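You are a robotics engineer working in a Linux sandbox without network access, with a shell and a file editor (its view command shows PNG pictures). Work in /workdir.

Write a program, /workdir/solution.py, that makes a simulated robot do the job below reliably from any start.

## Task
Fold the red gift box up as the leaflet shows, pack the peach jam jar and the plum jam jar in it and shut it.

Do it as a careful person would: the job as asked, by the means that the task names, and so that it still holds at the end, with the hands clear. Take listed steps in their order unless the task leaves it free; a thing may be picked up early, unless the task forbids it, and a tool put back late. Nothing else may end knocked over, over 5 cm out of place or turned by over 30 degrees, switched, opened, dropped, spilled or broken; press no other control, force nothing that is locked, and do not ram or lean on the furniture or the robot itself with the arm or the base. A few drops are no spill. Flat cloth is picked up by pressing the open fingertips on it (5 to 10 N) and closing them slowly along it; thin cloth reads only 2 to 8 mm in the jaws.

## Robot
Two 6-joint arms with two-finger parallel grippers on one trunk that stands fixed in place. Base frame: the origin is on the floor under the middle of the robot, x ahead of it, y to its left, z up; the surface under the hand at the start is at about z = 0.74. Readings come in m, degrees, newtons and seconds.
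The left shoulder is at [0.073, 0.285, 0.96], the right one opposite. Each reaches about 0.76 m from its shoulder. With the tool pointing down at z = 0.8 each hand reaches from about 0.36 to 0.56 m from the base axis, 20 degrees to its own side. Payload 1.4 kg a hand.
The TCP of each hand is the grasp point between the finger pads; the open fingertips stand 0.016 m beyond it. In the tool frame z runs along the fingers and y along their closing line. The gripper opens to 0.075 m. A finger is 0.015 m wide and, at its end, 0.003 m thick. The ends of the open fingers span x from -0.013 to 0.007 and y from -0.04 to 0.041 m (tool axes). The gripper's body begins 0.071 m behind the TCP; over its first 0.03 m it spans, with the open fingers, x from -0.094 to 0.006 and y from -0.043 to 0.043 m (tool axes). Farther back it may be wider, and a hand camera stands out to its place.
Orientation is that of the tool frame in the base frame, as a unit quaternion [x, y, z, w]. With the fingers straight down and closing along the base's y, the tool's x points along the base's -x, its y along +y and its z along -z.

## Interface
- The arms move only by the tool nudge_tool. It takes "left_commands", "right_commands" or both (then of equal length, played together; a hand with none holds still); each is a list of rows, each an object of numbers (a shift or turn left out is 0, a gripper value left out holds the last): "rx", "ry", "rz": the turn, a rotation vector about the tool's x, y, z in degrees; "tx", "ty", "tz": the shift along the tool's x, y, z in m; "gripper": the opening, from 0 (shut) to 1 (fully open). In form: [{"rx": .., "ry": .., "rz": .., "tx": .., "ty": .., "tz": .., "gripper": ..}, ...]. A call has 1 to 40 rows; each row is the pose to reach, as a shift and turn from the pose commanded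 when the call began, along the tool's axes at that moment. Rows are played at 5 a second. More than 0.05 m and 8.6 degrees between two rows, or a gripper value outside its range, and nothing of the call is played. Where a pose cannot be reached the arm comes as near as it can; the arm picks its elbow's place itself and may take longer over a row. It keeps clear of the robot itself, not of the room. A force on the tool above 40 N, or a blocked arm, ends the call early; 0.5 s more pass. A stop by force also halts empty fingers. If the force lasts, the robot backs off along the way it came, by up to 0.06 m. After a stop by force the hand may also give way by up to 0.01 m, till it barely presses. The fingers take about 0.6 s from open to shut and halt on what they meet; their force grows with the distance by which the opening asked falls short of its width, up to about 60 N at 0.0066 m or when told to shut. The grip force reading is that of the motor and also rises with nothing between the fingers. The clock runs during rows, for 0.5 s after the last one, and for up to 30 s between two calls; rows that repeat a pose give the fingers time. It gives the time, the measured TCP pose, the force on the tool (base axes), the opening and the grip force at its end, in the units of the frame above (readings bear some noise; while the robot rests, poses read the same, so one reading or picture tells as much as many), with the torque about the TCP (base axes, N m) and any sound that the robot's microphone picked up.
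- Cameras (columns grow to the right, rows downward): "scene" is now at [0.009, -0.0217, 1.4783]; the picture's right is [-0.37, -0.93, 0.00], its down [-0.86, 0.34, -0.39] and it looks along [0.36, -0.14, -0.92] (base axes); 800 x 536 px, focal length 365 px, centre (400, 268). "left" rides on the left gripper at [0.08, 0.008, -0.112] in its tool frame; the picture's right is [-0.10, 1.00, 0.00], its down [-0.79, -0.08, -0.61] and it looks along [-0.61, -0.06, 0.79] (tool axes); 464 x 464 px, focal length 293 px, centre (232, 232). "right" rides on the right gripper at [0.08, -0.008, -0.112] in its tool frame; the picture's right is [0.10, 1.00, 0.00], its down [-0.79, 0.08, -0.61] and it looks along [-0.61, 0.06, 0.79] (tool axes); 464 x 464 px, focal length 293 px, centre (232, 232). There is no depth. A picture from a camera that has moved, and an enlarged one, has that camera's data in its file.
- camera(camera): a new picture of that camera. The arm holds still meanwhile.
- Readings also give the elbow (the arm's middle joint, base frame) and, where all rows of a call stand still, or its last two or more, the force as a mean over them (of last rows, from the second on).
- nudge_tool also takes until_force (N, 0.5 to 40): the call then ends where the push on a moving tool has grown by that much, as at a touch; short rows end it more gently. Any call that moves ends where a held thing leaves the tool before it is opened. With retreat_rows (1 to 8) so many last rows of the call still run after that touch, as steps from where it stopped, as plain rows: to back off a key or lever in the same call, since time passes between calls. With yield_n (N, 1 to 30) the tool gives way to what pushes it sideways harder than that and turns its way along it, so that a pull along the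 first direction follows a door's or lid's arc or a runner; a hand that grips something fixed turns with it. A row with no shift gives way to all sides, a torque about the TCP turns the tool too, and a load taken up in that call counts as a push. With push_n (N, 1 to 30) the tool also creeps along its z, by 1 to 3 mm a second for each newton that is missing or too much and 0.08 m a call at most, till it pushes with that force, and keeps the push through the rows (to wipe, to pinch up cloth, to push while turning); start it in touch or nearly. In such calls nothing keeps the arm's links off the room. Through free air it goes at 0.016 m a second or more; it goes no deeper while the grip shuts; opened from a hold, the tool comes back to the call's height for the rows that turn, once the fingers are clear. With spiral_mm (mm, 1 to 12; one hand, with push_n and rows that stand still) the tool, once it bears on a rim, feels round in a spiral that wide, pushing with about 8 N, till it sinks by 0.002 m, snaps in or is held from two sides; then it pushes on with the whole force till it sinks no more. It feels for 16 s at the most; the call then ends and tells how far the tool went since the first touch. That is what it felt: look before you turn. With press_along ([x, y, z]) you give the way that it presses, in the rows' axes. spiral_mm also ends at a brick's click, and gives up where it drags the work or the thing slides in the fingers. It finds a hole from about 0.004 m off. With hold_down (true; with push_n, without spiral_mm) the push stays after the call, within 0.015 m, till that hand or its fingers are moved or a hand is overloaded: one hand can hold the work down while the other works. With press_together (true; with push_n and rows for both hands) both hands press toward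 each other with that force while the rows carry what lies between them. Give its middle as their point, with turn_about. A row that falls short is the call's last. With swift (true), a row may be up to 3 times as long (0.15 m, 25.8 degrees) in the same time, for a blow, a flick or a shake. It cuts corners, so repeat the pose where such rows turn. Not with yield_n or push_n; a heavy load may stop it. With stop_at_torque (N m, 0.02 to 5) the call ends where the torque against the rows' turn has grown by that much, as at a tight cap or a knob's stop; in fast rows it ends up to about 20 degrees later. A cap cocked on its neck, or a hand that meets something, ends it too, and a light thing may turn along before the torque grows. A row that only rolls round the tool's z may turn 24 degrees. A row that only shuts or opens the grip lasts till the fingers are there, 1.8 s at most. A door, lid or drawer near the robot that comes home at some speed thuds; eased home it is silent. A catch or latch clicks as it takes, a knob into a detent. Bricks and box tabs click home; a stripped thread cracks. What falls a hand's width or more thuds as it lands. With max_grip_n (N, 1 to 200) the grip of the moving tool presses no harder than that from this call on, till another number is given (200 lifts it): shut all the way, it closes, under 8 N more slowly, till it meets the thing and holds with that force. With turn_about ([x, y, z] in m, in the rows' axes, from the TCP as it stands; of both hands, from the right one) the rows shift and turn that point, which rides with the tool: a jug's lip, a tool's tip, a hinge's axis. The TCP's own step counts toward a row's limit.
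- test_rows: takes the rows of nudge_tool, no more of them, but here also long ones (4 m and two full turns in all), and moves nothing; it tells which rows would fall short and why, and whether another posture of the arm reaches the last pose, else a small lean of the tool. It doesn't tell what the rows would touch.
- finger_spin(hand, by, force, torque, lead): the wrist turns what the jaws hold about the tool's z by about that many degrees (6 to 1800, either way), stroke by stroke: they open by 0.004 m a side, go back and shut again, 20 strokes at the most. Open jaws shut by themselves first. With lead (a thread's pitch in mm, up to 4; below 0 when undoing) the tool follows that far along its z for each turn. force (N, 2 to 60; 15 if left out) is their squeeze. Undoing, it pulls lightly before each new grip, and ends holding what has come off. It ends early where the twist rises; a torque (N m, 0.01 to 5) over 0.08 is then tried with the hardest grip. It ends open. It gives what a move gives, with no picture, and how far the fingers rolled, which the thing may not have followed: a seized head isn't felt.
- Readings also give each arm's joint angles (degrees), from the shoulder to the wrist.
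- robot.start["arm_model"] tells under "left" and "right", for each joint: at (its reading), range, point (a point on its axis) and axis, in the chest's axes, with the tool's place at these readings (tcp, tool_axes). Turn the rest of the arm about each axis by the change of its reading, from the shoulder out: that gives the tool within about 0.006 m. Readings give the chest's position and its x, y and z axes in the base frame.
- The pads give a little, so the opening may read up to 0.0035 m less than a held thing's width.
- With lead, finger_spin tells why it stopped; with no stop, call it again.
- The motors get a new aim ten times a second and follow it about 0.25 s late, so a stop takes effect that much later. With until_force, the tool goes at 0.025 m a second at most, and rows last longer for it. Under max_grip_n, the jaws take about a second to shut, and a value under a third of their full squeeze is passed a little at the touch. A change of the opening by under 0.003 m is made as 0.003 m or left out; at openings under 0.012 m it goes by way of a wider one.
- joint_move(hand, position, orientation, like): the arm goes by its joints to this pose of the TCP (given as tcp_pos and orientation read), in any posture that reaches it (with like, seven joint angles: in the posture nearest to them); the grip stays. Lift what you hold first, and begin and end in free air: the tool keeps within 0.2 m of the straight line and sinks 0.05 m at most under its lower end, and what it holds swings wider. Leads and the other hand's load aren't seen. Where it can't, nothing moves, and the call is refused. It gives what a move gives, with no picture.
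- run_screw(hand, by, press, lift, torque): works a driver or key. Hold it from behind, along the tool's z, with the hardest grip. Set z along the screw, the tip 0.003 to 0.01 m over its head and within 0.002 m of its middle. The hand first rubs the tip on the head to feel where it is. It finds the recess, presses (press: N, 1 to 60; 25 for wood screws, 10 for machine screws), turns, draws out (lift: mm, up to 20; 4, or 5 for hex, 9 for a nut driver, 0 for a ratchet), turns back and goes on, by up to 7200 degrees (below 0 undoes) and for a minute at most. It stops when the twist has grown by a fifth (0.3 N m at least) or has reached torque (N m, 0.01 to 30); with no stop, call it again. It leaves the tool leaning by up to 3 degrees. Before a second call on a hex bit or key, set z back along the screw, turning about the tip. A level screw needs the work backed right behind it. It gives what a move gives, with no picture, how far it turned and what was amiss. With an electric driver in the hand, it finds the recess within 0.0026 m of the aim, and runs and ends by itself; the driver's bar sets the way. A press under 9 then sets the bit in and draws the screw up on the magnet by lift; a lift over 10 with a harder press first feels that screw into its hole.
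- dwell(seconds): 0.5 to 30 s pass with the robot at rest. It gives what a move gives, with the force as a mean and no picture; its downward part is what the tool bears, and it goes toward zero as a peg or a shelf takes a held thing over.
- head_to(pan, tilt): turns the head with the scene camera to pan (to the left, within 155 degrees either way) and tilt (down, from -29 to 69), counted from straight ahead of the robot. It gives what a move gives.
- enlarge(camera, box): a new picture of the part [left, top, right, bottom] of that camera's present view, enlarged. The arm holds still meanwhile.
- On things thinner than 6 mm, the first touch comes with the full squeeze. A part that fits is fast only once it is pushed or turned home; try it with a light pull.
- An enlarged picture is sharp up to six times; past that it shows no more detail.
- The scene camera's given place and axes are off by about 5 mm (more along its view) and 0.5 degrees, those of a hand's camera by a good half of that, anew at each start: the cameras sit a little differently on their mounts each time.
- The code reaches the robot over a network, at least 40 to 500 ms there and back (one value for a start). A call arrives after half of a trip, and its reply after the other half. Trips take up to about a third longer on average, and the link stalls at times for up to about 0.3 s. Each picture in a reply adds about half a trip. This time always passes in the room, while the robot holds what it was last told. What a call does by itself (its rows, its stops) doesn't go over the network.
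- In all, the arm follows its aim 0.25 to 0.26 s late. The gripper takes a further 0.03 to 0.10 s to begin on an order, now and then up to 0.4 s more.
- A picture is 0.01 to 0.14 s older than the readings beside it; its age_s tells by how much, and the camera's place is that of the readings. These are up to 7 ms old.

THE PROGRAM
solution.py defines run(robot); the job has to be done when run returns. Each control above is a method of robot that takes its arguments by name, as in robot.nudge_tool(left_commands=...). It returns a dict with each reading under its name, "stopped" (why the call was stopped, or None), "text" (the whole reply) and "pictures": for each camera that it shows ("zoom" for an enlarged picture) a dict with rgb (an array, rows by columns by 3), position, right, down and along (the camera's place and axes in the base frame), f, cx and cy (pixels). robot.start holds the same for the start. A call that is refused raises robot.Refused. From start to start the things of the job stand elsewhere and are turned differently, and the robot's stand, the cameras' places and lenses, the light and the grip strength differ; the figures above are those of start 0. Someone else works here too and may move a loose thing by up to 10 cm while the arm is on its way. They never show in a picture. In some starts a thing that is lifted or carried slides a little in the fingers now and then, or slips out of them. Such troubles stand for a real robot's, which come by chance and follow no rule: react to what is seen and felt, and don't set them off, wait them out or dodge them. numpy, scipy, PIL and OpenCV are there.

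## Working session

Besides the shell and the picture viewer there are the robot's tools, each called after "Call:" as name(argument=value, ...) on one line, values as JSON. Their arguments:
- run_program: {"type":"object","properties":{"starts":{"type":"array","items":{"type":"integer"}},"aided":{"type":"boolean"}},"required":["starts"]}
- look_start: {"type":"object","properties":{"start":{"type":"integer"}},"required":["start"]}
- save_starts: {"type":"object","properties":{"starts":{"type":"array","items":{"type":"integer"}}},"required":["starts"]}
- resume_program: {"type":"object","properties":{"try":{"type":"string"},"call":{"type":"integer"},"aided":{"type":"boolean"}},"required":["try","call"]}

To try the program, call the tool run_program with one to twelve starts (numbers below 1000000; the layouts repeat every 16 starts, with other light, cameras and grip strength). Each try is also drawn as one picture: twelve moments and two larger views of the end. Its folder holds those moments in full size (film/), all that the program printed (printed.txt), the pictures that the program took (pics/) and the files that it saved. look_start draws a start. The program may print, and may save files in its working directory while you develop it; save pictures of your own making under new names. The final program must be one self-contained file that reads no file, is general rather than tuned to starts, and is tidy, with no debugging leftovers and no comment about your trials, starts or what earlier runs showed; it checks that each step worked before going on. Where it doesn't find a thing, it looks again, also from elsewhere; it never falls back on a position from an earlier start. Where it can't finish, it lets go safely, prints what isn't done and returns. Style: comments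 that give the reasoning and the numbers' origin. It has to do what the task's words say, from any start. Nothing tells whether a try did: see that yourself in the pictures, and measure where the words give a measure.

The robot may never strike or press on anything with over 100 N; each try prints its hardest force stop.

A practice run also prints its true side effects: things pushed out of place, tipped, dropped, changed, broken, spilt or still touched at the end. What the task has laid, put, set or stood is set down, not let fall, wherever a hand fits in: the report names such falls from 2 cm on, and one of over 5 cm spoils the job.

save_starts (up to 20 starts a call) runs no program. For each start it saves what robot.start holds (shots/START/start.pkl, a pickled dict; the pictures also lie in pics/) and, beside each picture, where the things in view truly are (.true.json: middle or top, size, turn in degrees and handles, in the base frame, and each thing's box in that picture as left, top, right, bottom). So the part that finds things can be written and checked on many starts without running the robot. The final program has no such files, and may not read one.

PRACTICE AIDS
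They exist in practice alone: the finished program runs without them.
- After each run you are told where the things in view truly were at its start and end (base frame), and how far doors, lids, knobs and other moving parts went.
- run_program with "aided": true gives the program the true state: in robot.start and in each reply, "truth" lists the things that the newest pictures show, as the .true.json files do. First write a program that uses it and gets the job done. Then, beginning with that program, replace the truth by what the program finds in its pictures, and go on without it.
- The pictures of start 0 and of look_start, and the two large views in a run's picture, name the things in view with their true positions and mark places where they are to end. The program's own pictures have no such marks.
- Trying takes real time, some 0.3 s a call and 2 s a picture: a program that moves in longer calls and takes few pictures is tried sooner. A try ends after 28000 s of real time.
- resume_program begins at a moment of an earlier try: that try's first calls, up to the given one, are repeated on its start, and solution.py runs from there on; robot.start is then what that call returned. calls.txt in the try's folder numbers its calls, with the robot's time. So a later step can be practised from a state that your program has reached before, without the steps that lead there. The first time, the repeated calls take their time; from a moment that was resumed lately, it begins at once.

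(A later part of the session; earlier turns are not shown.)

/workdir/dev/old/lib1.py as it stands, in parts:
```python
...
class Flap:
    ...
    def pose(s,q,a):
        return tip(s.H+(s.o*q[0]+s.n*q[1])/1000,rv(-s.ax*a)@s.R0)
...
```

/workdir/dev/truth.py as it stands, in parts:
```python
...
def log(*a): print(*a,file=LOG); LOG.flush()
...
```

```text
truly, at the start (base frame, m): red gift box middle [0.315, 0.026, 0.741], turned -61.0 degrees; peach jam jar middle [0.432, 0.442, 0.761], turned -4.0 degrees; red gift box inside top [0.319, 0.028, 0.743], turned -61.0 degrees; plum jam jar middle [0.406, -0.322, 0.761], turned -87.0 degrees; red gift box left back ear middle [0.337, 0.17, 0.741], turned to 0.0 degrees (shut 90.0, open 0.0); red gift box right front ear middle [0.293, -0.118, 0.741], turned to -0.0 degrees (shut 90.0, open 0.0); red gift box front wall middle [0.236, -0.017, 0.741], turned to 0.0 degrees (shut 90.0, open 0.0); red gift box left lid wing middle [0.42, 0.207, 0.741], turned to 0.0 degrees (shut 90.0, open 0.0); red gift box left wall top middle [0.235, 0.17, 0.741], turned to 0.0 degrees (shut 90.0, open 0.0); red gift box left inner wall middle [0.217, 0.203, 0.741], turned to 0.0 degrees (shut 90.0, open 0.0); red gift box left outer wall middle [0.253, 0.138, 0.741], turned to -0.0 degrees (shut 90.0, open 0.0); red gift box right outer wall middle [0.377, -0.085, 0.741], turned to -0.0 degrees (shut 90.0, open 0.0); red gift box right wall top middle [0.395, -0.118, 0.741], turned to 0.0 degrees (shut 90.0, open 0.0); red gift box back wall middle [0.394, 0.071, 0.741], turned to -0.0 degrees (shut 90.0, open 0.0); red gift box right inner wall middle [0.413, -0.15, 0.741], turned to 0.0 degrees (shut 90.0, open 0.0); red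 gift box lid middle [0.472, 0.114, 0.741], turned to -0.0 degrees (shut 90.0, open 0.0)
truly, at the end (base frame, m): red gift box middle [0.315, 0.01, 0.742], turned -90.0 degrees; peach jam jar middle [0.432, 0.442, 0.761], turned -4.0 degrees; red gift box inside top [0.319, 0.01, 0.743], turned -90.0 degrees; plum jam jar middle [0.341, -0.437, 0.761], turned -87.0 degrees; red gift box right inner wall middle [0.316, -0.191, 0.742], turned to -0.0 degrees (shut 90.0, open 0.0); red gift box left inner wall middle [0.314, 0.212, 0.742], turned to 0.0 degrees (shut 90.0, open 0.0); red gift box right wall top middle [0.316, -0.155, 0.742], turned to -0.0 degrees (shut 90.0, open 0.0); red gift box left wall top middle [0.314, 0.175, 0.742], turned to 0.0 degrees (shut 90.0, open 0.0); red gift box right outer wall middle [0.316, -0.117, 0.742], turned to 0.1 degrees (shut 90.0, open 0.0); red gift box left outer wall middle [0.315, 0.138, 0.742], turned to 0.2 degrees (shut 90.0, open 0.0); red gift box right front ear middle [0.282, -0.08, 0.776], turned to 88.5 degrees (shut 90.0, open 0.0); red gift box left front ear middle [0.281, 0.101, 0.776], turned to 88.5 degrees (shut 90.0, open 0.0)
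truly, parts that move: red gift box left back ear turns from 90 (shut) to 0 (open) degrees: 0 at the start, 0 to 172 on the way, 100.1 at the end; red gift box right front ear turns from 90 (shut) to 0 (open) degrees: -0 at the start, -57.4 to 166.3 on the way, 88.5 at the end; red gift box front wall turns from 90 (shut) to 0 (open) degrees: 0 at the start, 0 to 155.8 on the way, 85.5 at the end; red gift box left lid wing turns from 90 (shut) to 0 (open) degrees: 0 at the start, 0 to 0.4 on the way, 0.4 at the end; red gift box left wall top turns from 90 (shut) to 0 (open) degrees: 0 at the start, 0 to 0 on the way, 0 at the end; red gift box left inner wall turns from 90 (shut) to 0 (open) degrees: 0 at the start, 0 to 0 on the way, 0 at the end; red gift box left outer wall turns from 90 (shut) to 0 (open) degrees: -0 at the start, -0 to 0.4 on the way, 0.2 at the end; red gift box right outer wall turns from 90 (shut) to 0 (open) degrees: -0 at the start, -0 to 0.1 on the way, 0.1 at the end

start 116: the program ran to its end; ended at 803 s after 324 calls; force stops 0; side effects: none; picture: runs/060_start116/film.png
truly, at the start (base frame, m): red gift box middle [0.453, 0.066, 0.741], turned -12.0 degrees; peach jam jar middle [0.511, 0.417, 0.761], turned 83.0 degrees; red gift box inside top [0.454, 0.07, 0.743], turned -12.0 degrees; plum jam jar middle [0.439, -0.266, 0.761], turned 17.0 degrees; red gift box left front ear middle [0.322, 0.002, 0.741], turned to -0.0 degrees (shut 90.0, open 0.0); red gift box left wall top middle [0.292, 0.1, 0.741], turned to 0.0 degrees (shut 90.0, open 0.0); red gift box left outer wall middle [0.328, 0.092, 0.741], turned to -0.0 degrees (shut 90.0, open 0.0); red gift box left inner wall middle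 [0.256, 0.108, 0.741], turned to 0.0 degrees (shut 90.0, open 0.0); red gift box front wall middle [0.435, -0.022, 0.741], turned to 0.0 degrees (shut 90.0, open 0.0); red gift box left back ear middle [0.359, 0.177, 0.741], turned to 0.0 degrees (shut 90.0, open 0.0); red gift box right front ear middle [0.547, -0.045, 0.741], turned to -0.0 degrees (shut 90.0, open 0.0); red gift box left lid wing middle [0.385, 0.264, 0.741], turned to 0.0 degrees (shut 90.0, open 0.0); red gift box back wall middle [0.472, 0.155, 0.741], turned to -0.0 degrees (shut 90.0, open 0.0); red gift box tuck flap middle [0.508, 0.325, 0.741], turned to -0.0 degrees (shut 90.0, open 0.0); red gift box right outer wall middle [0.578, 0.04, 0.741], turned to -0.0 degrees (shut 90.0, open 0.0); red gift box lid middle [0.49, 0.242, 0.741], turned to -0.0 degrees (shut 90.0, open 0.0)
truly, at the end (base frame, m): red gift box middle [0.391, -0.009, 0.741], turned -95.0 degrees; peach jam jar middle [0.385, 0.028, 0.764], turned 78.0 degrees; red gift box right wall top middle [0.383, -0.099, 0.81], turned to 89.1 degrees (shut 90.0, open 0.0); red gift box left wall top middle [0.4, 0.08, 0.81], turned to 90.0 degrees (shut 90.0, open 0.0); red gift box right front ear middle [0.352, -0.096, 0.774], turned to 89.5 degrees (shut 90.0, open 0.0); red gift box right outer wall middle [0.383, -0.103, 0.776], turned to 89.6 degrees (shut 90.0, open 0.0); red gift box left front ear middle [0.368, 0.083, 0.774], turned to 89.5 degrees (shut 90.0, open 0.0); red gift box right inner wall middle [0.384, -0.095, 0.776], turned to 90.3 degrees (shut 90.0, open 0.0); red gift box left outer wall middle [0.4, 0.084, 0.776], turned to 89.6 degrees (shut 90.0, open 0.0); red gift box right lid wing middle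 [0.386, -0.086, 0.783], turned to 103.2 degrees (shut 90.0, open 0.0); red gift box left inner wall middle [0.399, 0.077, 0.776], turned to 89.4 degrees (shut 90.0, open 0.0)
truly, parts that move: red gift box left front ear turns from 90 (shut) to 0 (open) degrees: -0 at the start, -32.4 to 164.8 on the way, 89.5 at the end; red gift box left wall top turns from 90 (shut) to 0 (open) degrees: 0 at the start, 0 to 98.5 on the way, 90 at the end; red gift box left outer wall turns from 90 (shut) to 0 (open) degrees: -0 at the start, -0 to 90.4 on the way, 89.6 at the end; red gift box left inner wall turns from 90 (shut) to 0 (open) degrees: 0 at the start, 0 to 105.3 on the way, 89.4 at the end; red gift box front wall turns from 90 (shut) to 0 (open) degrees: 0 at the start, 0 to 148.6 on the way, 89.3 at the end; red gift box left back ear turns from 90 (shut) to 0 (open) degrees: 0 at the start, 0 to 172 on the way, 89.5 at the end; red gift box right front ear turns from 90 (shut) to 0 (open) degrees: -0 at the start, -32.4 to 166.6 on the way, 89.5 at the end; red gift box left lid wing turns from 90 (shut) to 0 (open) degrees: 0 at the start, -0.1 to 172 on the way, 99.6 at the end

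start 118: the program ran to its end; ended at 795 s after 321 calls; force stops 1, the hardest at 42 N; side effects: none; picture: runs/060_start118/film.png
truly, at the start (base frame, m): red gift box middle [0.369, 0.094, 0.741], turned -157.0 degrees; peach jam jar middle [0.314, 0.37, 0.761], turned 165.0 degrees; red gift box inside top [0.371, 0.09, 0.743], turned -157.0 degrees; plum jam jar middle [0.344, -0.392, 0.761], turned 4.0 degrees; red gift box front wall middle [0.334, 0.177, 0.741], turned to 0.0 degrees (shut 90.0, open 0.0); red gift box right front ear middle [0.228, 0.131, 0.741], turned to -0.0 degrees (shut 90.0, open 0.0); red gift box right outer wall middle [0.252, 0.044, 0.741], turned to -0.0 degrees (shut 90.0, open 0.0); red gift box left front ear middle [0.44, 0.221, 0.741], turned to -0.0 degrees (shut 90.0, open 0.0); red gift box right wall top middle [0.217, 0.029, 0.741], turned to 0.0 degrees (shut 90.0, open 0.0); red gift box right inner wall middle [0.184, 0.015, 0.741], turned to 0.0 degrees (shut 90.0, open 0.0); red gift box left outer wall middle [0.486, 0.144, 0.741], turned to -0.0 degrees (shut 90.0, open 0.0); red gift box back wall middle [0.405, 0.011, 0.741], turned to -0.0 degrees (shut 90.0, open 0.0); red gift box right back ear middle [0.298, -0.033, 0.741], turned to 0.0 degrees (shut 90.0, open 0.0); red gift box left wall top middle [0.521, 0.159, 0.741], turned to 0.0 degrees (shut 90.0, open 0.0); red gift box left back ear middle [0.51, 0.057, 0.741], turned to 0.0 degrees (shut 90.0, open 0.0); red gift box left inner wall middle [0.554, 0.173, 0.741], turned to 0.0 degrees (shut 90.0, open 0.0)
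truly, at the end (base frame, m): red gift box middle [0.388, -0.002, 0.741], turned -91.0 degrees; peach jam jar middle [0.385, 0.032, 0.764], turned 134.0 degrees; red gift box inside top [0.392, -0.002, 0.743], turned -91.0 degrees; plum jam jar middle [0.332, -0.449, 0.761], turned 4.0 degrees; red gift box right lid wing middle [0.445, -0.11, 0.864], turned to 0.2 degrees (shut 90.0, open 0.0); red gift box left lid wing middle [0.448, 0.104, 0.864], turned to 0.4 degrees (shut 90.0, open 0.0); red gift box right wall top middle [0.387, -0.092, 0.81], turned to 89.7 degrees (shut 90.0, open 0.0); red gift box left wall top middle [0.39, 0.088, 0.81], turned to 89.9 degrees (shut 90.0, open 0.0); red gift box right front ear middle [0.355, -0.092, 0.775], turned to 89.5 degrees (shut 90.0, open 0.0); red gift box left front ear middle [0.358, 0.089, 0.775], turned to 89.5 degrees (shut 90.0, open 0.0); red gift box right outer wall middle [0.387, -0.095, 0.776], turned to 89.6 degrees (shut 90.0, open 0.0); red gift box left outer wall middle [0.39, 0.092, 0.776], turned to 89.6 degrees (shut 90.0, open 0.0); red gift box right inner wall middle [0.387, -0.088, 0.776], turned to 89.7 degrees (shut 90.0, open 0.0); red gift box left inner wall middle [0.39, 0.084, 0.776], turned to 89.5 degrees (shut 90.0, open 0.0)
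truly, parts that move: red gift box front wall turns from 90 (shut) to 0 (open) degrees: 0 at the start, 0 to 160.2 on the way, 89.1 at the end; red gift box right front ear turns from 90 (shut) to 0 (open) degrees: -0 at the start, -73.6 to 166 on the way, 89.5 at the end; red gift box right outer wall turns from 90 (shut) to 0 (open) degrees: -0 at the start, -0.1 to 90.4 on the way, 89.6 at the end; red gift box left front ear turns from 90 (shut) to 0 (open) degrees: -0 at the start, -73.6 to 165.1 on the way, 89.5 at the end; red gift box right wall top turns from 90 (shut) to 0 (open) degrees: 0 at the start, 0 to 98.5 on the way, 89.7 at the end; red gift box right inner wall turns from 90 (shut) to 0 (open) degrees: 0 at the start, 0 to 104.7 on the way, 89.7 at the end; red gift box left outer wall turns from 90 (shut) to 0 (open) degrees: -0 at the start, -0 to 90.4 on the way, 89.6 at the end; red gift box back wall turns from 90 (shut) to 0 (open) degrees: -0 at the start, -0 to 89.5 on the way, 89.1 at the end

start 119: the program ran to its end; ended at 736 s after 349 calls; force stops 0; side effects: none; picture: runs/060_start119/film.png
truly, at the start (base frame, m): red gift box middle [0.398, -0.094, 0.741], turned 178.0 degrees; peach jam jar middle [0.338, 0.173, 0.761], turned 95.0 degrees; red gift box inside top [0.398, -0.098, 0.743], turned 178.0 degrees; plum jam jar middle [0.26, -0.433, 0.761], turned -97.0 degrees; red gift box right front ear middle [0.286, -0.001, 0.741], turned to -0.0 degrees (shut 90.0, open 0.0); red gift box right outer wall middle [0.271, -0.09, 0.741], turned to -0.0 degrees (shut 90.0, open 0.0); red gift box right wall top middle [0.233, -0.089, 0.741], turned to 0.0 degrees (shut 90.0, open 0.0);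 red gift box right inner wall middle [0.197, -0.088, 0.741], turned to 0.0 degrees (shut 90.0, open 0.0); red gift box front wall middle [0.401, -0.004, 0.741], turned to 0.0 degrees (shut 90.0, open 0.0); red gift box right lid wing middle [0.285, -0.27, 0.741], turned to 0.0 degrees (shut 90.0, open 0.0); red gift box right back ear middle [0.28, -0.179, 0.741], turned to 0.0 degrees (shut 90.0, open 0.0); red gift box lid middle [0.392, -0.274, 0.741], turned to -0.0 degrees (shut 90.0, open 0.0); red gift box back wall middle [0.395, -0.185, 0.741], turned to -0.0 degrees (shut 90.0, open 0.0); red gift box tuck flap middle [0.389, -0.359, 0.741], turned to -0.0 degrees (shut 90.0, open 0.0); red gift box left lid wing middle [0.499, -0.277, 0.741], turned to 0.0 degrees (shut 90.0, open 0.0); red gift box left front ear middle [0.516, -0.009, 0.741], turned to -0.0 degrees (shut 90.0, open 0.0)
truly, at the end (base frame, m): red gift box middle [0.393, -0.013, 0.741], turned -89.0 degrees; peach jam jar middle [0.386, 0.021, 0.764], turned 97.0 degrees; red gift box inside top [0.397, -0.013, 0.743], turned -89.0 degrees; plum jam jar middle [0.26, -0.433, 0.761], turned -97.0 degrees; red gift box right lid wing middle [0.452, -0.119, 0.864], turned to 0.1 degrees (shut 90.0, open 0.0); red gift box left lid wing middle [0.447, 0.096, 0.864], turned to 0.1 degrees (shut 90.0, open 0.0); red gift box right wall top middle [0.395, -0.103, 0.81], turned to 88.1 degrees (shut 90.0, open 0.0); red gift box right front ear middle [0.362, -0.104, 0.775], turned to 89.5 degrees (shut 90.0, open 0.0); red gift box left wall top middle [0.391, 0.077, 0.81], turned to 79.4 degrees (shut 90.0, open 0.0); red gift box right outer wall middle [0.395, -0.106, 0.776], turned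 to 89.6 degrees (shut 90.0, open 0.0); red gift box left front ear middle [0.358, 0.077, 0.775], turned to 89.5 degrees (shut 90.0, open 0.0); red gift box right inner wall middle [0.395, -0.099, 0.776], turned to 91.3 degrees (shut 90.0, open 0.0); red gift box left outer wall middle [0.39, 0.081, 0.776], turned to 89.7 degrees (shut 90.0, open 0.0); red gift box left inner wall middle [0.391, 0.074, 0.777], turned to 99.9 degrees (shut 90.0, open 0.0)
truly, parts that move: red gift box right front ear turns from 90 (shut) to 0 (open) degrees: -0 at the start, -39.3 to 165.9 on the way, 89.5 at the end; red gift box right outer wall turns from 90 (shut) to 0 (open) degrees: -0 at the start, -0 to 90.4 on the way, 89.6 at the end; red gift box right wall top turns from 90 (shut) to 0 (open) degrees: 0 at the start, 0 to 96 on the way, 88.1 at the end; red gift box right inner wall turns from 90 (shut) to 0 (open) degrees: 0 at the start, 0 to 109.4 on the way, 91.3 at the end; red gift box front wall turns from 90 (shut) to 0 (open) degrees: 0 at the start, 0 to 150.5 on the way, 87.8 at the end; red gift box right lid wing turns from 90 (shut) to 0 (open) degrees: 0 at the start, 0 to 0.2 on the way, 0.1 at the end; red gift box right back ear turns from 90 (shut) to 0 (open) degrees: 0 at the start, 0 to 172 on the way, 89.5 at the end; red gift box lid turns from 90 (shut) to 0 (open) degrees: -0 at the start, -0 to -0 on the way, 0 at the end

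start 121: the program ran to its end; ended at 832 s after 339 calls; force stops 0; side effects: none; picture: runs/060_start121/film.png
truly, at the start (base frame, m): red gift box middle [0.267, 0.016, 0.741], turned -110.0 degrees; peach jam jar middle [0.463, 0.341, 0.761], turned -59.0 degrees; red gift box inside top [0.271, 0.015, 0.743], turned -110.0 degrees; plum jam jar middle [0.272, -0.27, 0.761], turned -60.0 degrees; red gift box right back ear middle [0.311, -0.123, 0.741], turned to 0.0 degrees (shut 90.0, open 0.0); red gift box right lid wing middle [0.399, -0.146, 0.741], turned to 0.0 degrees (shut 90.0, open 0.0); red gift box right outer wall middle [0.223, -0.104, 0.741], turned to -0.0 degrees (shut 90.0, open 0.0); red gift box right wall top middle [0.211, -0.139, 0.741], turned to 0.0 degrees (shut 90.0, open 0.0); red gift box right inner wall middle [0.198, -0.173, 0.741], turned to 0.0 degrees (shut 90.0, open 0.0); red gift box back wall middle [0.352, -0.015, 0.741], turned to -0.0 degrees (shut 90.0, open 0.0); red gift box lid middle [0.436, -0.046, 0.741], turned to -0.0 degrees (shut 90.0, open 0.0); red gift box tuck flap middle [0.516, -0.075, 0.741], turned to -0.0 degrees (shut 90.0, open 0.0); red gift box front wall middle [0.183, 0.047, 0.741], turned to 0.0 degrees (shut 90.0, open 0.0); red gift box left back ear middle [0.391, 0.093, 0.741], turned to 0.0 degrees (shut 90.0, open 0.0); red gift box left lid wing middle [0.473, 0.055, 0.741], turned to 0.0 degrees (shut 90.0, open 0.0); red gift box left outer wall middle [0.311, 0.136, 0.741], turned to -0.0 degrees (shut 90.0, open 0.0)
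truly, at the end (base frame, m): red gift box middle [0.382, 0.002, 0.741], turned -95.0 degrees; peach jam jar middle [0.381, 0.036, 0.764], turned -94.0 degrees; red gift box right wall top middle [0.375, -0.088, 0.81], turned to 88.1 degrees (shut 90.0, open 0.0); red gift box right front ear middle [0.342, -0.085, 0.775], turned to 89.5 degrees (shut 90.0, open 0.0); red gift box right outer wall middle [0.374, -0.091, 0.776], turned to 89.6 degrees (shut 90.0, open 0.0); red gift box left wall top middle [0.389, 0.092, 0.811], turned to 69.7 degrees (shut 90.0, open 0.0); red gift box right inner wall middle [0.375, -0.084, 0.776], turned to 91.3 degrees (shut 90.0, open 0.0); red gift box left front ear middle [0.357, 0.095, 0.775], turned to 89.5 degrees (shut 90.0, open 0.0); red gift box right lid wing middle [0.377, -0.074, 0.783], turned to 103.2 degrees (shut 90.0, open 0.0); red gift box left outer wall middle [0.389, 0.095, 0.776], turned to 89.7 degrees (shut 90.0, open 0.0)
truly, parts that move: red gift box right back ear turns from 90 (shut) to 0 (open) degrees: 0 at the start, 0 to 172 on the way, 89.5 at the end; red gift box right lid wing turns from 90 (shut) to 0 (open) degrees: 0 at the start, 0 to 172 on the way, 103.2 at the end; red gift box right outer wall turns from 90 (shut) to 0 (open) degrees: -0 at the start, -0.1 to 90.4 on the way, 89.6 at the end; red gift box right wall top turns from 90 (shut) to 0 (open) degrees: 0 at the start, 0 to 97.5 on the way, 88.1 at the end; red gift box right inner wall turns from 90 (shut) to 0 (open) degrees: 0 at the start, 0 to 110.5 on the way, 91.3 at the end; red gift box back wall turns from 90 (shut) to 0 (open) degrees: -0 at the start, -0.4 to 91.1 on the way, 91.1 at the end; red gift box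 lid turns from 90 (shut) to 0 (open) degrees: -0 at the start, -1.6 to 91.3 on the way, 91.3 at the end; red gift box tuck flap turns from 90 (shut) to 0 (open) degrees: -0 at the start, -1.3 to 114.7 on the way, 88.3 at the end

start 124: the program ran to its end; ended at 871 s after 345 calls; force stops 1, the hardest at 44 N; side effects: none; picture: runs/060_start124/film.png
truly, at the start (base frame, m): red gift box middle [0.42, -0.073, 0.741], turned -27.0 degrees; peach jam jar middle [0.351, 0.188, 0.761], turned -70.0 degrees; red gift box inside top [0.421, -0.069, 0.743], turned -27.0 degrees; plum jam jar middle [0.456, -0.318, 0.761], turned 88.0 degrees; red gift box left back ear middle [0.357, 0.059, 0.741], turned to 0.0 degrees (shut 90.0, open 0.0); red gift box left lid wing middle [0.404, 0.136, 0.741], turned to 0.0 degrees (shut 90.0, open 0.0); red gift box left wall top middle [0.272, 0.002, 0.741], turned to -0.0 degrees (shut 90.0, open 0.0); red gift box left inner wall middle [0.239, 0.018, 0.741], turned to -0.0 degrees (shut 90.0, open 0.0); red gift box left outer wall middle [0.306, -0.015, 0.741], turned to -0.0 degrees (shut 90.0, open 0.0); red gift box back wall middle [0.46, 0.008, 0.741], turned to -0.0 degrees (shut 90.0, open 0.0); red gift box lid middle [0.5, 0.088, 0.741], turned to -0.0 degrees (shut 90.0, open 0.0); red gift box left front ear middle [0.277, -0.1, 0.741], turned to -0.0 degrees (shut 90.0, open 0.0); red gift box tuck flap middle [0.538, 0.164, 0.741], turned to -0.0 degrees (shut 90.0, open 0.0); red gift box front wall middle [0.379, -0.153, 0.741], turned to 0.0 degrees (shut 90.0, open 0.0); red gift box right back ear middle [0.562, -0.045, 0.741], turned to 0.0 degrees (shut 90.0, open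 0.0); red gift box right lid wing middle [0.596, 0.04, 0.741], turned to 0.0 degrees (shut 90.0, open 0.0)
truly, at the end (base frame, m): red gift box middle [0.387, -0.003, 0.741], turned -94.0 degrees; peach jam jar middle [0.381, 0.034, 0.764], turned -74.0 degrees; red gift box right wall top middle [0.381, -0.093, 0.81], turned to 89.1 degrees (shut 90.0, open 0.0); red gift box right front ear middle [0.349, -0.09, 0.774], turned to 89.5 degrees (shut 90.0, open 0.0); red gift box left wall top middle [0.393, 0.087, 0.81], turned to 80.4 degrees (shut 90.0, open 0.0); red gift box right outer wall middle [0.38, -0.096, 0.776], turned to 89.6 degrees (shut 90.0, open 0.0); red gift box left front ear middle [0.362, 0.089, 0.774], turned to 89.5 degrees (shut 90.0, open 0.0); red gift box right inner wall middle [0.381, -0.089, 0.776], turned to 90.2 degrees (shut 90.0, open 0.0); red gift box left outer wall middle [0.393, 0.091, 0.776], turned to 89.7 degrees (shut 90.0, open 0.0); red gift box right lid wing middle [0.383, -0.079, 0.783], turned to 103.2 degrees (shut 90.0, open 0.0)
truly, parts that move: red gift box left back ear turns from 90 (shut) to 0 (open) degrees: 0 at the start, 0 to 172 on the way, 89.5 at the end; red gift box left lid wing turns from 90 (shut) to 0 (open) degrees: 0 at the start, 0 to 172 on the way, 99.4 at the end; red gift box left wall top turns from 90 (shut) to 0 (open) degrees: -0 at the start, -0 to 99.6 on the way, 80.4 at the end; red gift box left inner wall turns from 90 (shut) to 0 (open) degrees: -0 at the start, -0 to 109.1 on the way, 98.9 at the end; red gift box left outer wall turns from 90 (shut) to 0 (open) degrees: -0 at the start, -0 to 90.4 on the way, 89.7 at the end; red gift box back wall turns from 90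 (shut) to 0 (open) degrees: -0 at the start, -0 to 91.1 on the way, 91 at the end; red gift box lid turns from 90 (shut) to 0 (open) degrees: -0 at the start, -0.7 to 91.4 on the way, 91.4 at the end; red gift box left front ear turns from 90 (shut) to 0 (open) degrees: -0 at the start, -75.7 to 166 on the way, 89.5 at the end

start 125: the program ran to its end; ended at 1047 s after 460 calls; force stops 0; side effects: none; picture: runs/060_start125/film.png
truly, at the start (base frame, m): red gift box middle [0.393, 0.063, 0.741], turned -83.0 degrees; peach jam jar middle [0.379, 0.373, 0.761], turned 123.0 degrees; red gift box inside top [0.397, 0.063, 0.743], turned -83.0 degrees; plum jam jar middle [0.475, -0.242, 0.761], turned 105.0 degrees; red gift box left inner wall middle [0.37, 0.263, 0.741], turned to 0.0 degrees (shut 90.0, open 0.0); red gift box left wall top middle [0.374, 0.227, 0.741], turned to 0.0 degrees (shut 90.0, open 0.0); red gift box left outer wall middle [0.378, 0.19, 0.741], turned to -0.0 degrees (shut 90.0, open 0.0); red gift box left front ear middle [0.291, 0.167, 0.741], turned to -0.0 degrees (shut 90.0, open 0.0); red gift box right front ear middle [0.318, -0.062, 0.741], turned to -0.0 degrees (shut 90.0, open 0.0); red gift box left back ear middle [0.468, 0.188, 0.741], turned to 0.0 degrees (shut 90.0, open 0.0); red gift box front wall middle [0.303, 0.053, 0.741], turned to 0.0 degrees (shut 90.0, open 0.0); red gift box right outer wall middle [0.408, -0.064, 0.741], turned to -0.0 degrees (shut 90.0, open 0.0); red gift box right wall top middle [0.412, -0.101, 0.741], turned to 0.0 degrees (shut 90.0, open 0.0); red gift box right inner wall middle [0.416, -0.137, 0.741], turned to 0.0 degrees (shut 90.0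, open 0.0); red gift box left lid wing middle [0.559, 0.19, 0.741], turned to 0.0 degrees (shut 90.0, open 0.0); red gift box back wall middle [0.483, 0.073, 0.741], turned to -0.0 degrees (shut 90.0, open 0.0)
truly, at the end (base frame, m): red gift box middle [0.434, -0.015, 0.741], turned -114.0 degrees; peach jam jar middle [0.442, 0.023, 0.764], turned 68.0 degrees; plum jam jar middle [0.419, -0.033, 0.764], turned 111.0 degrees; red gift box right wall top middle [0.396, -0.1, 0.811], turned to 65.0 degrees (shut 90.0, open 0.0); red gift box right lid wing middle [0.409, -0.087, 0.837], turned to 103.3 degrees (shut 90.0, open 0.0); red gift box right outer wall middle [0.395, -0.102, 0.776], turned to 87.2 degrees (shut 90.0, open 0.0); red gift box right front ear middle [0.369, -0.085, 0.774], turned to 89.4 degrees (shut 90.0, open 0.0); red gift box right inner wall middle [0.405, -0.079, 0.786], turned to 80.4 degrees (shut 90.0, open 0.0)
truly, parts that move: red gift box left inner wall turns from 90 (shut) to 0 (open) degrees: 0 at the start, 0 to 111.5 on the way, 96 at the end; red gift box left wall top turns from 90 (shut) to 0 (open) degrees: 0 at the start, 0 to 84.4 on the way, 83.4 at the end; red gift box left outer wall turns from 90 (shut) to 0 (open) degrees: -0 at the start, -0 to 90.5 on the way, 89.6 at the end; red gift box left front ear turns from 90 (shut) to 0 (open) degrees: -0 at the start, -57.6 to 166.7 on the way, 89.5 at the end; red gift box right front ear turns from 90 (shut) to 0 (open) degrees: -0 at the start, -57.6 to 165.7 on the way, 89.4 at the end; red gift box left back ear turns from 90 (shut) to 0 (open) degrees: 0 at the start, 0 to 172 on the way, 89.5 at the end; red gift box front wall turns from 90 (shut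) to 0 (open) degrees: 0 at the start, 0 to 155.9 on the way, 91.1 at the end; red gift box right outer wall turns from 90 (shut) to 0 (open) degrees: -0 at the start, -0.1 to 90.4 on the way, 87.2 at the end

start 126: the program ran to its end; ended at 783 s after 354 calls; force stops 0; side effects: none; picture: runs/060_start126/film.png
truly, at the start (base frame, m): red gift box middle [0.374, 0.066, 0.741], turned 176.0 degrees; peach jam jar middle [0.348, 0.435, 0.761], turned -14.0 degrees; red gift box inside top [0.374, 0.062, 0.743], turned 176.0 degrees; plum jam jar middle [0.409, -0.286, 0.761], turned -45.0 degrees; red gift box right front ear middle [0.265, 0.162, 0.741], turned to -0.0 degrees (shut 90.0, open 0.0); red gift box front wall middle [0.38, 0.156, 0.741], turned to 0.0 degrees (shut 90.0, open 0.0); red gift box right lid wing middle [0.255, -0.106, 0.741], turned to 0.0 degrees (shut 90.0, open 0.0); red gift box right back ear middle [0.253, -0.015, 0.741], turned to 0.0 degrees (shut 90.0, open 0.0); red gift box lid middle [0.362, -0.113, 0.741], turned to -0.0 degrees (shut 90.0, open 0.0); red gift box right outer wall middle [0.247, 0.074, 0.741], turned to -0.0 degrees (shut 90.0, open 0.0); red gift box back wall middle [0.368, -0.025, 0.741], turned to -0.0 degrees (shut 90.0, open 0.0); red gift box right wall top middle [0.21, 0.077, 0.741], turned to -0.0 degrees (shut 90.0, open 0.0); red gift box left front ear middle [0.495, 0.147, 0.741], turned to -0.0 degrees (shut 90.0, open 0.0); red gift box tuck flap middle [0.356, -0.198, 0.741], turned to -0.0 degrees (shut 90.0, open 0.0); red gift box right inner wall middle [0.173, 0.079, 0.741], turned to -0.0 degrees (shut 90.0, open 0.0); red gift box left outer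 wall middle [0.501, 0.057, 0.741], turned to -0.0 degrees (shut 90.0, open 0.0)
truly, at the end (base frame, m): red gift box middle [0.344, 0.024, 0.741], turned -80.0 degrees; peach jam jar middle [0.336, 0.057, 0.764], turned -6.0 degrees; plum jam jar middle [0.348, -0.014, 0.764], turned -35.0 degrees; red gift box left wall top middle [0.328, 0.113, 0.81], turned to 80.4 degrees (shut 90.0, open 0.0); red gift box left lid wing middle [0.327, 0.1, 0.821], turned to 99.1 degrees (shut 90.0, open 0.0); red gift box left outer wall middle [0.328, 0.116, 0.776], turned to 89.7 degrees (shut 90.0, open 0.0); red gift box left front ear middle [0.297, 0.107, 0.774], turned to 89.5 degrees (shut 90.0, open 0.0); red gift box left inner wall middle [0.329, 0.109, 0.777], turned to 98.9 degrees (shut 90.0, open 0.0); red gift box right wall top middle [0.359, -0.065, 0.81], turned to 88.1 degrees (shut 90.0, open 0.0); red gift box right front ear middle [0.328, -0.07, 0.774], turned to 89.5 degrees (shut 90.0, open 0.0)
truly, parts that move: red gift box right front ear turns from 90 (shut) to 0 (open) degrees: -0 at the start, -43 to 166.7 on the way, 89.5 at the end; red gift box front wall turns from 90 (shut) to 0 (open) degrees: 0 at the start, 0 to 151.6 on the way, 90.2 at the end; red gift box right lid wing turns from 90 (shut) to 0 (open) degrees: 0 at the start, 0 to 172 on the way, 103.1 at the end; red gift box right back ear turns from 90 (shut) to 0 (open) degrees: 0 at the start, 0 to 172 on the way, 89.5 at the end; red gift box lid turns from 90 (shut) to 0 (open) degrees: -0 at the start, -0.5 to 88.8 on the way, 54.2 at the end; red gift box right outer wall turns from 90 (shut) to 0 (open) degrees: -0 at the start, -0.2 to 90.4 on the way, 89.6 at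 the end; red gift box back wall turns from 90 (shut) to 0 (open) degrees: -0 at the start, -0 to 91.1 on the way, 90.6 at the end; red gift box right wall top turns from 90 (shut) to 0 (open) degrees: -0 at the start, -0 to 90.7 on the way, 88.1 at the end

start 127: the program ran to its end; ended at 807 s after 328 calls; force stops 0; side effects: none; picture: runs/060_start127/film.png
truly, at the start (base frame, m): red gift box middle [0.385, -0.063, 0.741], turned -7.0 degrees; peach jam jar middle [0.396, 0.323, 0.761], turned -144.0 degrees; red gift box inside top [0.385, -0.059, 0.743], turned -7.0 degrees; plum jam jar middle [0.282, -0.354, 0.761], turned -50.0 degrees; red gift box left back ear middle [0.281, 0.039, 0.741], turned to 0.0 degrees (shut 90.0, open 0.0); red gift box left front ear middle [0.26, -0.138, 0.741], turned to -0.0 degrees (shut 90.0, open 0.0); red gift box left lid wing middle [0.3, 0.128, 0.741], turned to 0.0 degrees (shut 90.0, open 0.0); red gift box left outer wall middle [0.258, -0.048, 0.741], turned to -0.0 degrees (shut 90.0, open 0.0); red gift box left wall top middle [0.221, -0.043, 0.741], turned to -0.0 degrees (shut 90.0, open 0.0); red gift box front wall middle [0.374, -0.152, 0.741], turned to 0.0 degrees (shut 90.0, open 0.0); red gift box left inner wall middle [0.184, -0.039, 0.741], turned to -0.0 degrees (shut 90.0, open 0.0); red gift box back wall middle [0.395, 0.027, 0.741], turned to -0.0 degrees (shut 90.0, open 0.0); red gift box lid middle [0.406, 0.115, 0.741], turned to -0.0 degrees (shut 90.0, open 0.0); red gift box tuck flap middle [0.416, 0.2, 0.741], turned to -0.0 degrees (shut 90.0, open 0.0); red gift box right front ear middle [0.488, -0.165, 0.741], turned to -0.0 degrees (shut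 90.0, open 0.0); red gift box right back ear middle [0.509, 0.012, 0.741], turned to 0.0 degrees (shut 90.0, open 0.0)
truly, at the end (base frame, m): red gift box middle [0.39, 0.0, 0.741], turned -93.0 degrees; peach jam jar middle [0.387, 0.035, 0.764], turned -178.0 degrees; red gift box right wall top middle [0.386, -0.09, 0.81], turned to 84.6 degrees (shut 90.0, open 0.0); red gift box left wall top middle [0.394, 0.09, 0.81], turned to 80.5 degrees (shut 90.0, open 0.0); red gift box right front ear middle [0.354, -0.088, 0.774], turned to 89.5 degrees (shut 90.0, open 0.0); red gift box right outer wall middle [0.385, -0.093, 0.776], turned to 89.6 degrees (shut 90.0, open 0.0); red gift box left front ear middle [0.362, 0.092, 0.774], turned to 89.5 degrees (shut 90.0, open 0.0); red gift box right inner wall middle [0.386, -0.086, 0.777], turned to 94.8 degrees (shut 90.0, open 0.0); red gift box left outer wall middle [0.394, 0.094, 0.776], turned to 89.7 degrees (shut 90.0, open 0.0); red gift box right lid wing middle [0.388, -0.076, 0.783], turned to 103.2 degrees (shut 90.0, open 0.0); red gift box left inner wall middle [0.393, 0.087, 0.777], turned to 98.8 degrees (shut 90.0, open 0.0)
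truly, parts that move: red gift box left back ear turns from 90 (shut) to 0 (open) degrees: 0 at the start, 0 to 172 on the way, 89.5 at the end; red gift box left front ear turns from 90 (shut) to 0 (open) degrees: -0 at the start, -59.4 to 166.4 on the way, 89.5 at the end; red gift box left lid wing turns from 90 (shut) to 0 (open) degrees: 0 at the start, -0.1 to 172 on the way, 99.6 at the end; red gift box left outer wall turns from 90 (shut) to 0 (open) degrees: -0 at the start, -0 to 90.4 on the way, 89.7 at the end; red gift box left wall top turns from 90 (shut) to 0 (open) degrees: -0 at the start, -0 to 99.5 on the way, 80.5 at the end; red gift box front wall turns from 90 (shut) to 0 (open) degrees: 0 at the start, 0 to 156.4 on the way, 89.3 at the end; red gift box left inner wall turns from 90 (shut) to 0 (open) degrees: -0 at the start, -0 to 106 on the way, 98.8 at the end; red gift box back wall turns from 90 (shut) to 0 (open) degrees: -0 at the start, -0 to 91.1 on the way, 91.1 at the end
```

```bash
cd /workdir
cat > dev/sum.sh <<'EOF'
#!/bin/bash
# one-line step list + troubles for each start of a run
cd /workdir; for d in runs/$1_start*; do echo "#### ${d##*start}"; awk '/TROUBLE|ERROR/{print ""; print "  " $0} /SEE-BAD/{printf "{BAD%s} ", $3} /heard/{printf "(%s) ", gsub(/click/,"")} /^==/{printf "%s@%s ", $2, $4} END{print ""}' $d/log.txt | sed -E "s/turn_front_ear/FE/g; s/raise_back_ear/BE/g; s/shift_jar_[a-z]*_/J/g; s/pack_jar_[a-z]*_/P/g; s/calibrate/cal/g; s/begin_folding/F/g; s/raise_walls/W/g; s/shut_lid_right/L/g; s/_left/l/g; s/_right/r/g; s/; the commanded pose[^']*//; s/\(the readings[^)]*\)//; s/[(']//g; s/, ([0-9]+)\)/:\1/g" | cut -c1-${W:-240} | head -${2:-8}; done
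EOF
chmod +x dev/sum.sh; dev/sum.sh 060 7
```

```text
#### 112
cal@7 Jleft@46 F@55 F@71 F@80 slide@96 cal@105 FEl@126 slide@140 FEr@149 {BAD18} slide@163 {BAD20} BEr@172 BEl@188 W@200 2) side1@238 Pright@264 Pleft@277 L@290 2) done@332 
#### 113
cal@7 Jleft@48 F@57 
  TROUBLE F Failedstopped in row 28 right hand): the force on the tool passed its limit at 42 N ) t141 [BE:1430, raise_panel:1423, fold_over:1257, braced:1182, move:574]
F@77 
  TROUBLE F Failedstopped in row 29 right hand): the force on the tool passed its limit at 43 N ) t195 [BE:1430, raise_panel:1423, fold_over:1257, braced:1182, move:574]
F@92 
  TROUBLE F Unfitout of reach) t212 [F:1454, shove:1353]
F@97 
#### 114
cal@7 Jleft@48 Jright@57 F@66 F@82 F@91 slide@107 cal@116 FEl@137 FEl@151 FEr@165 FEr@179 BEr@193 BEl@209 W@221 side1@258 2) {BAD29} {BAD30} {BAD31} 
  ERROR Failedthe plum jar is not to be seen) [run:1135, main:1852, work:1835, take_stock:1792, find_jars:970]

#### 115
cal@7 Jright@44 F@53 F@69 F@78 slide@94 cal@104 FEl@125 slide@139 FEr@148 {BAD18} slide@162 {BAD20} BEr@171 BEl@187 W@199 
  TROUBLE W Unfitbox) t512 [W:1613, raise_back:1518]
W@204 
  TROUBLE W Unfitbox) t515 [W:1613, raise_back:1518]
W@209 
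  TROUBLE W Unfitbox) t523 [W:1613, raise_back:1518]
W@214 
#### 116
cal@7 Jright@48 F@57 slide@73 cal@82 FEl@103 FEl@117 FEr@131 FEr@145 BEl@159 BEr@175 W@191 2) side1@229 2) Pleft@255 Pright@268 L@281 {BAD33} done@324 
#### 118
cal@7 Jleft@46 Jright@55 F@64 
  TROUBLE F Failedstopped in row 28 left hand): the force on the tool passed its limit at 42 N ) t166 [raise_front:1436, raise_panel:1423, fold_over:1257, braced:1182, move:574]
F@84 slide@96 cal@105 FEl@126 slide@140 FEr@149 slide@163 BEl@172 BEr@188 W@204 2) side1@242 2) Pleft@267 Pright@280 
  TROUBLE pack_jar Unfitjoint limit) t733 [pack_jar:1647]
Pright@285 
  TROUBLE pack_jar Unfitjoint limit) t740 [pack_jar:1647]
Pright@290 
#### 119
cal@7 Jleft@48 F@57 slide@73 cal@82 FEl@103 FEl@117 FEr@131 FEr@145 BEl@159 BEr@175 W@191 2) side1@229 Pright@255 
  TROUBLE pack_jar Failedthe arm fell short) t601 [pack_jar:1647, carry:1636, take_jar:1369, move:574]
Pleft@265 Pright@278 
  TROUBLE pack_jar Failedthe arm fell short) t642 [pack_jar:1647, carry:1636, take_jar:1369, move:574]
Pright@288 
  TROUBLE pack_jar Failedthe arm fell short) t656 [pack_jar:1647, carry:1636, take_jar:1369, move:574]
Pright@298 
#### 121
cal@7 Jleft@44 Jright@53 F@62 F@78 F@87 slide@103 cal@112 FEl@133 slide@147 FEr@156 {BAD18} slide@170 BEr@179 BEl@195 W@207 2) side1@245 Pleft@271 Pright@284 L@297 {BAD37} done@339 
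#### 124
cal@7 Jleft@46 Jright@55 F@64 
  TROUBLE F Failedstopped in row 33 right hand): the force on the tool passed its limit at 44 N ) t165 [raise_front:1436, raise_panel:1423, fold_over:1257, braced:1182, move:574]
F@84 slide@96 cal@105 FEl@126 FEl@140 FEr@154 FEr@168 BEl@182 BEr@198 W@214 2) side1@251 Pleft@277 Pright@290 L@303 2) {BAD36} done@345 
#### 125
cal@7 Jleft@46 Jright@55 F@64 F@80 F@89 F@98 slide@114 cal@123 FEl@144 FEl@158 FEr@172 FEr@186 BEr@200 BEl@216 W@228 side1@265 2) Pleft@290 Pright@303 L@316 {BAD39} L@358 
  TROUBLE shut_lid Unfitbox) t886 [shut_lid:1756]
{BAD41} {BAD42} L@370 
  TROUBLE shut_lid Unfitbox) t910 [shut_lid:1756]
{BAD44} L@381 {BAD46} slide@424 
  TROUBLE slide Unfitbox) t1014 [slide:1330]
slide@429 
#### 126
cal@7 Jright@44 F@53 slide@69 cal@78 FEl@99 FEl@113 FEr@127 FEr@141 BEl@155 BEr@171 W@187 2) side1@223 Pleft@249 Pright@262 L@275 2) slide@318 
  TROUBLE slide Unfitbox) t752 [slide:1330]
slide@323 
  TROUBLE slide Unfitbox) t757 [slide:1330]
slide@328 
  TROUBLE slide Unfitbox) t761 [slide:1330]
slide@333 
#### 127
cal@7 Jleft@46 Jright@55 F@64 slide@80 {BAD5} cal@89 FEl@110 FEl@124 FEr@138 FEr@152 BEl@166 BEr@182 W@198 2) side1@234 Pleft@260 2) Pright@273 L@286 {BAD33} done@328 
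```

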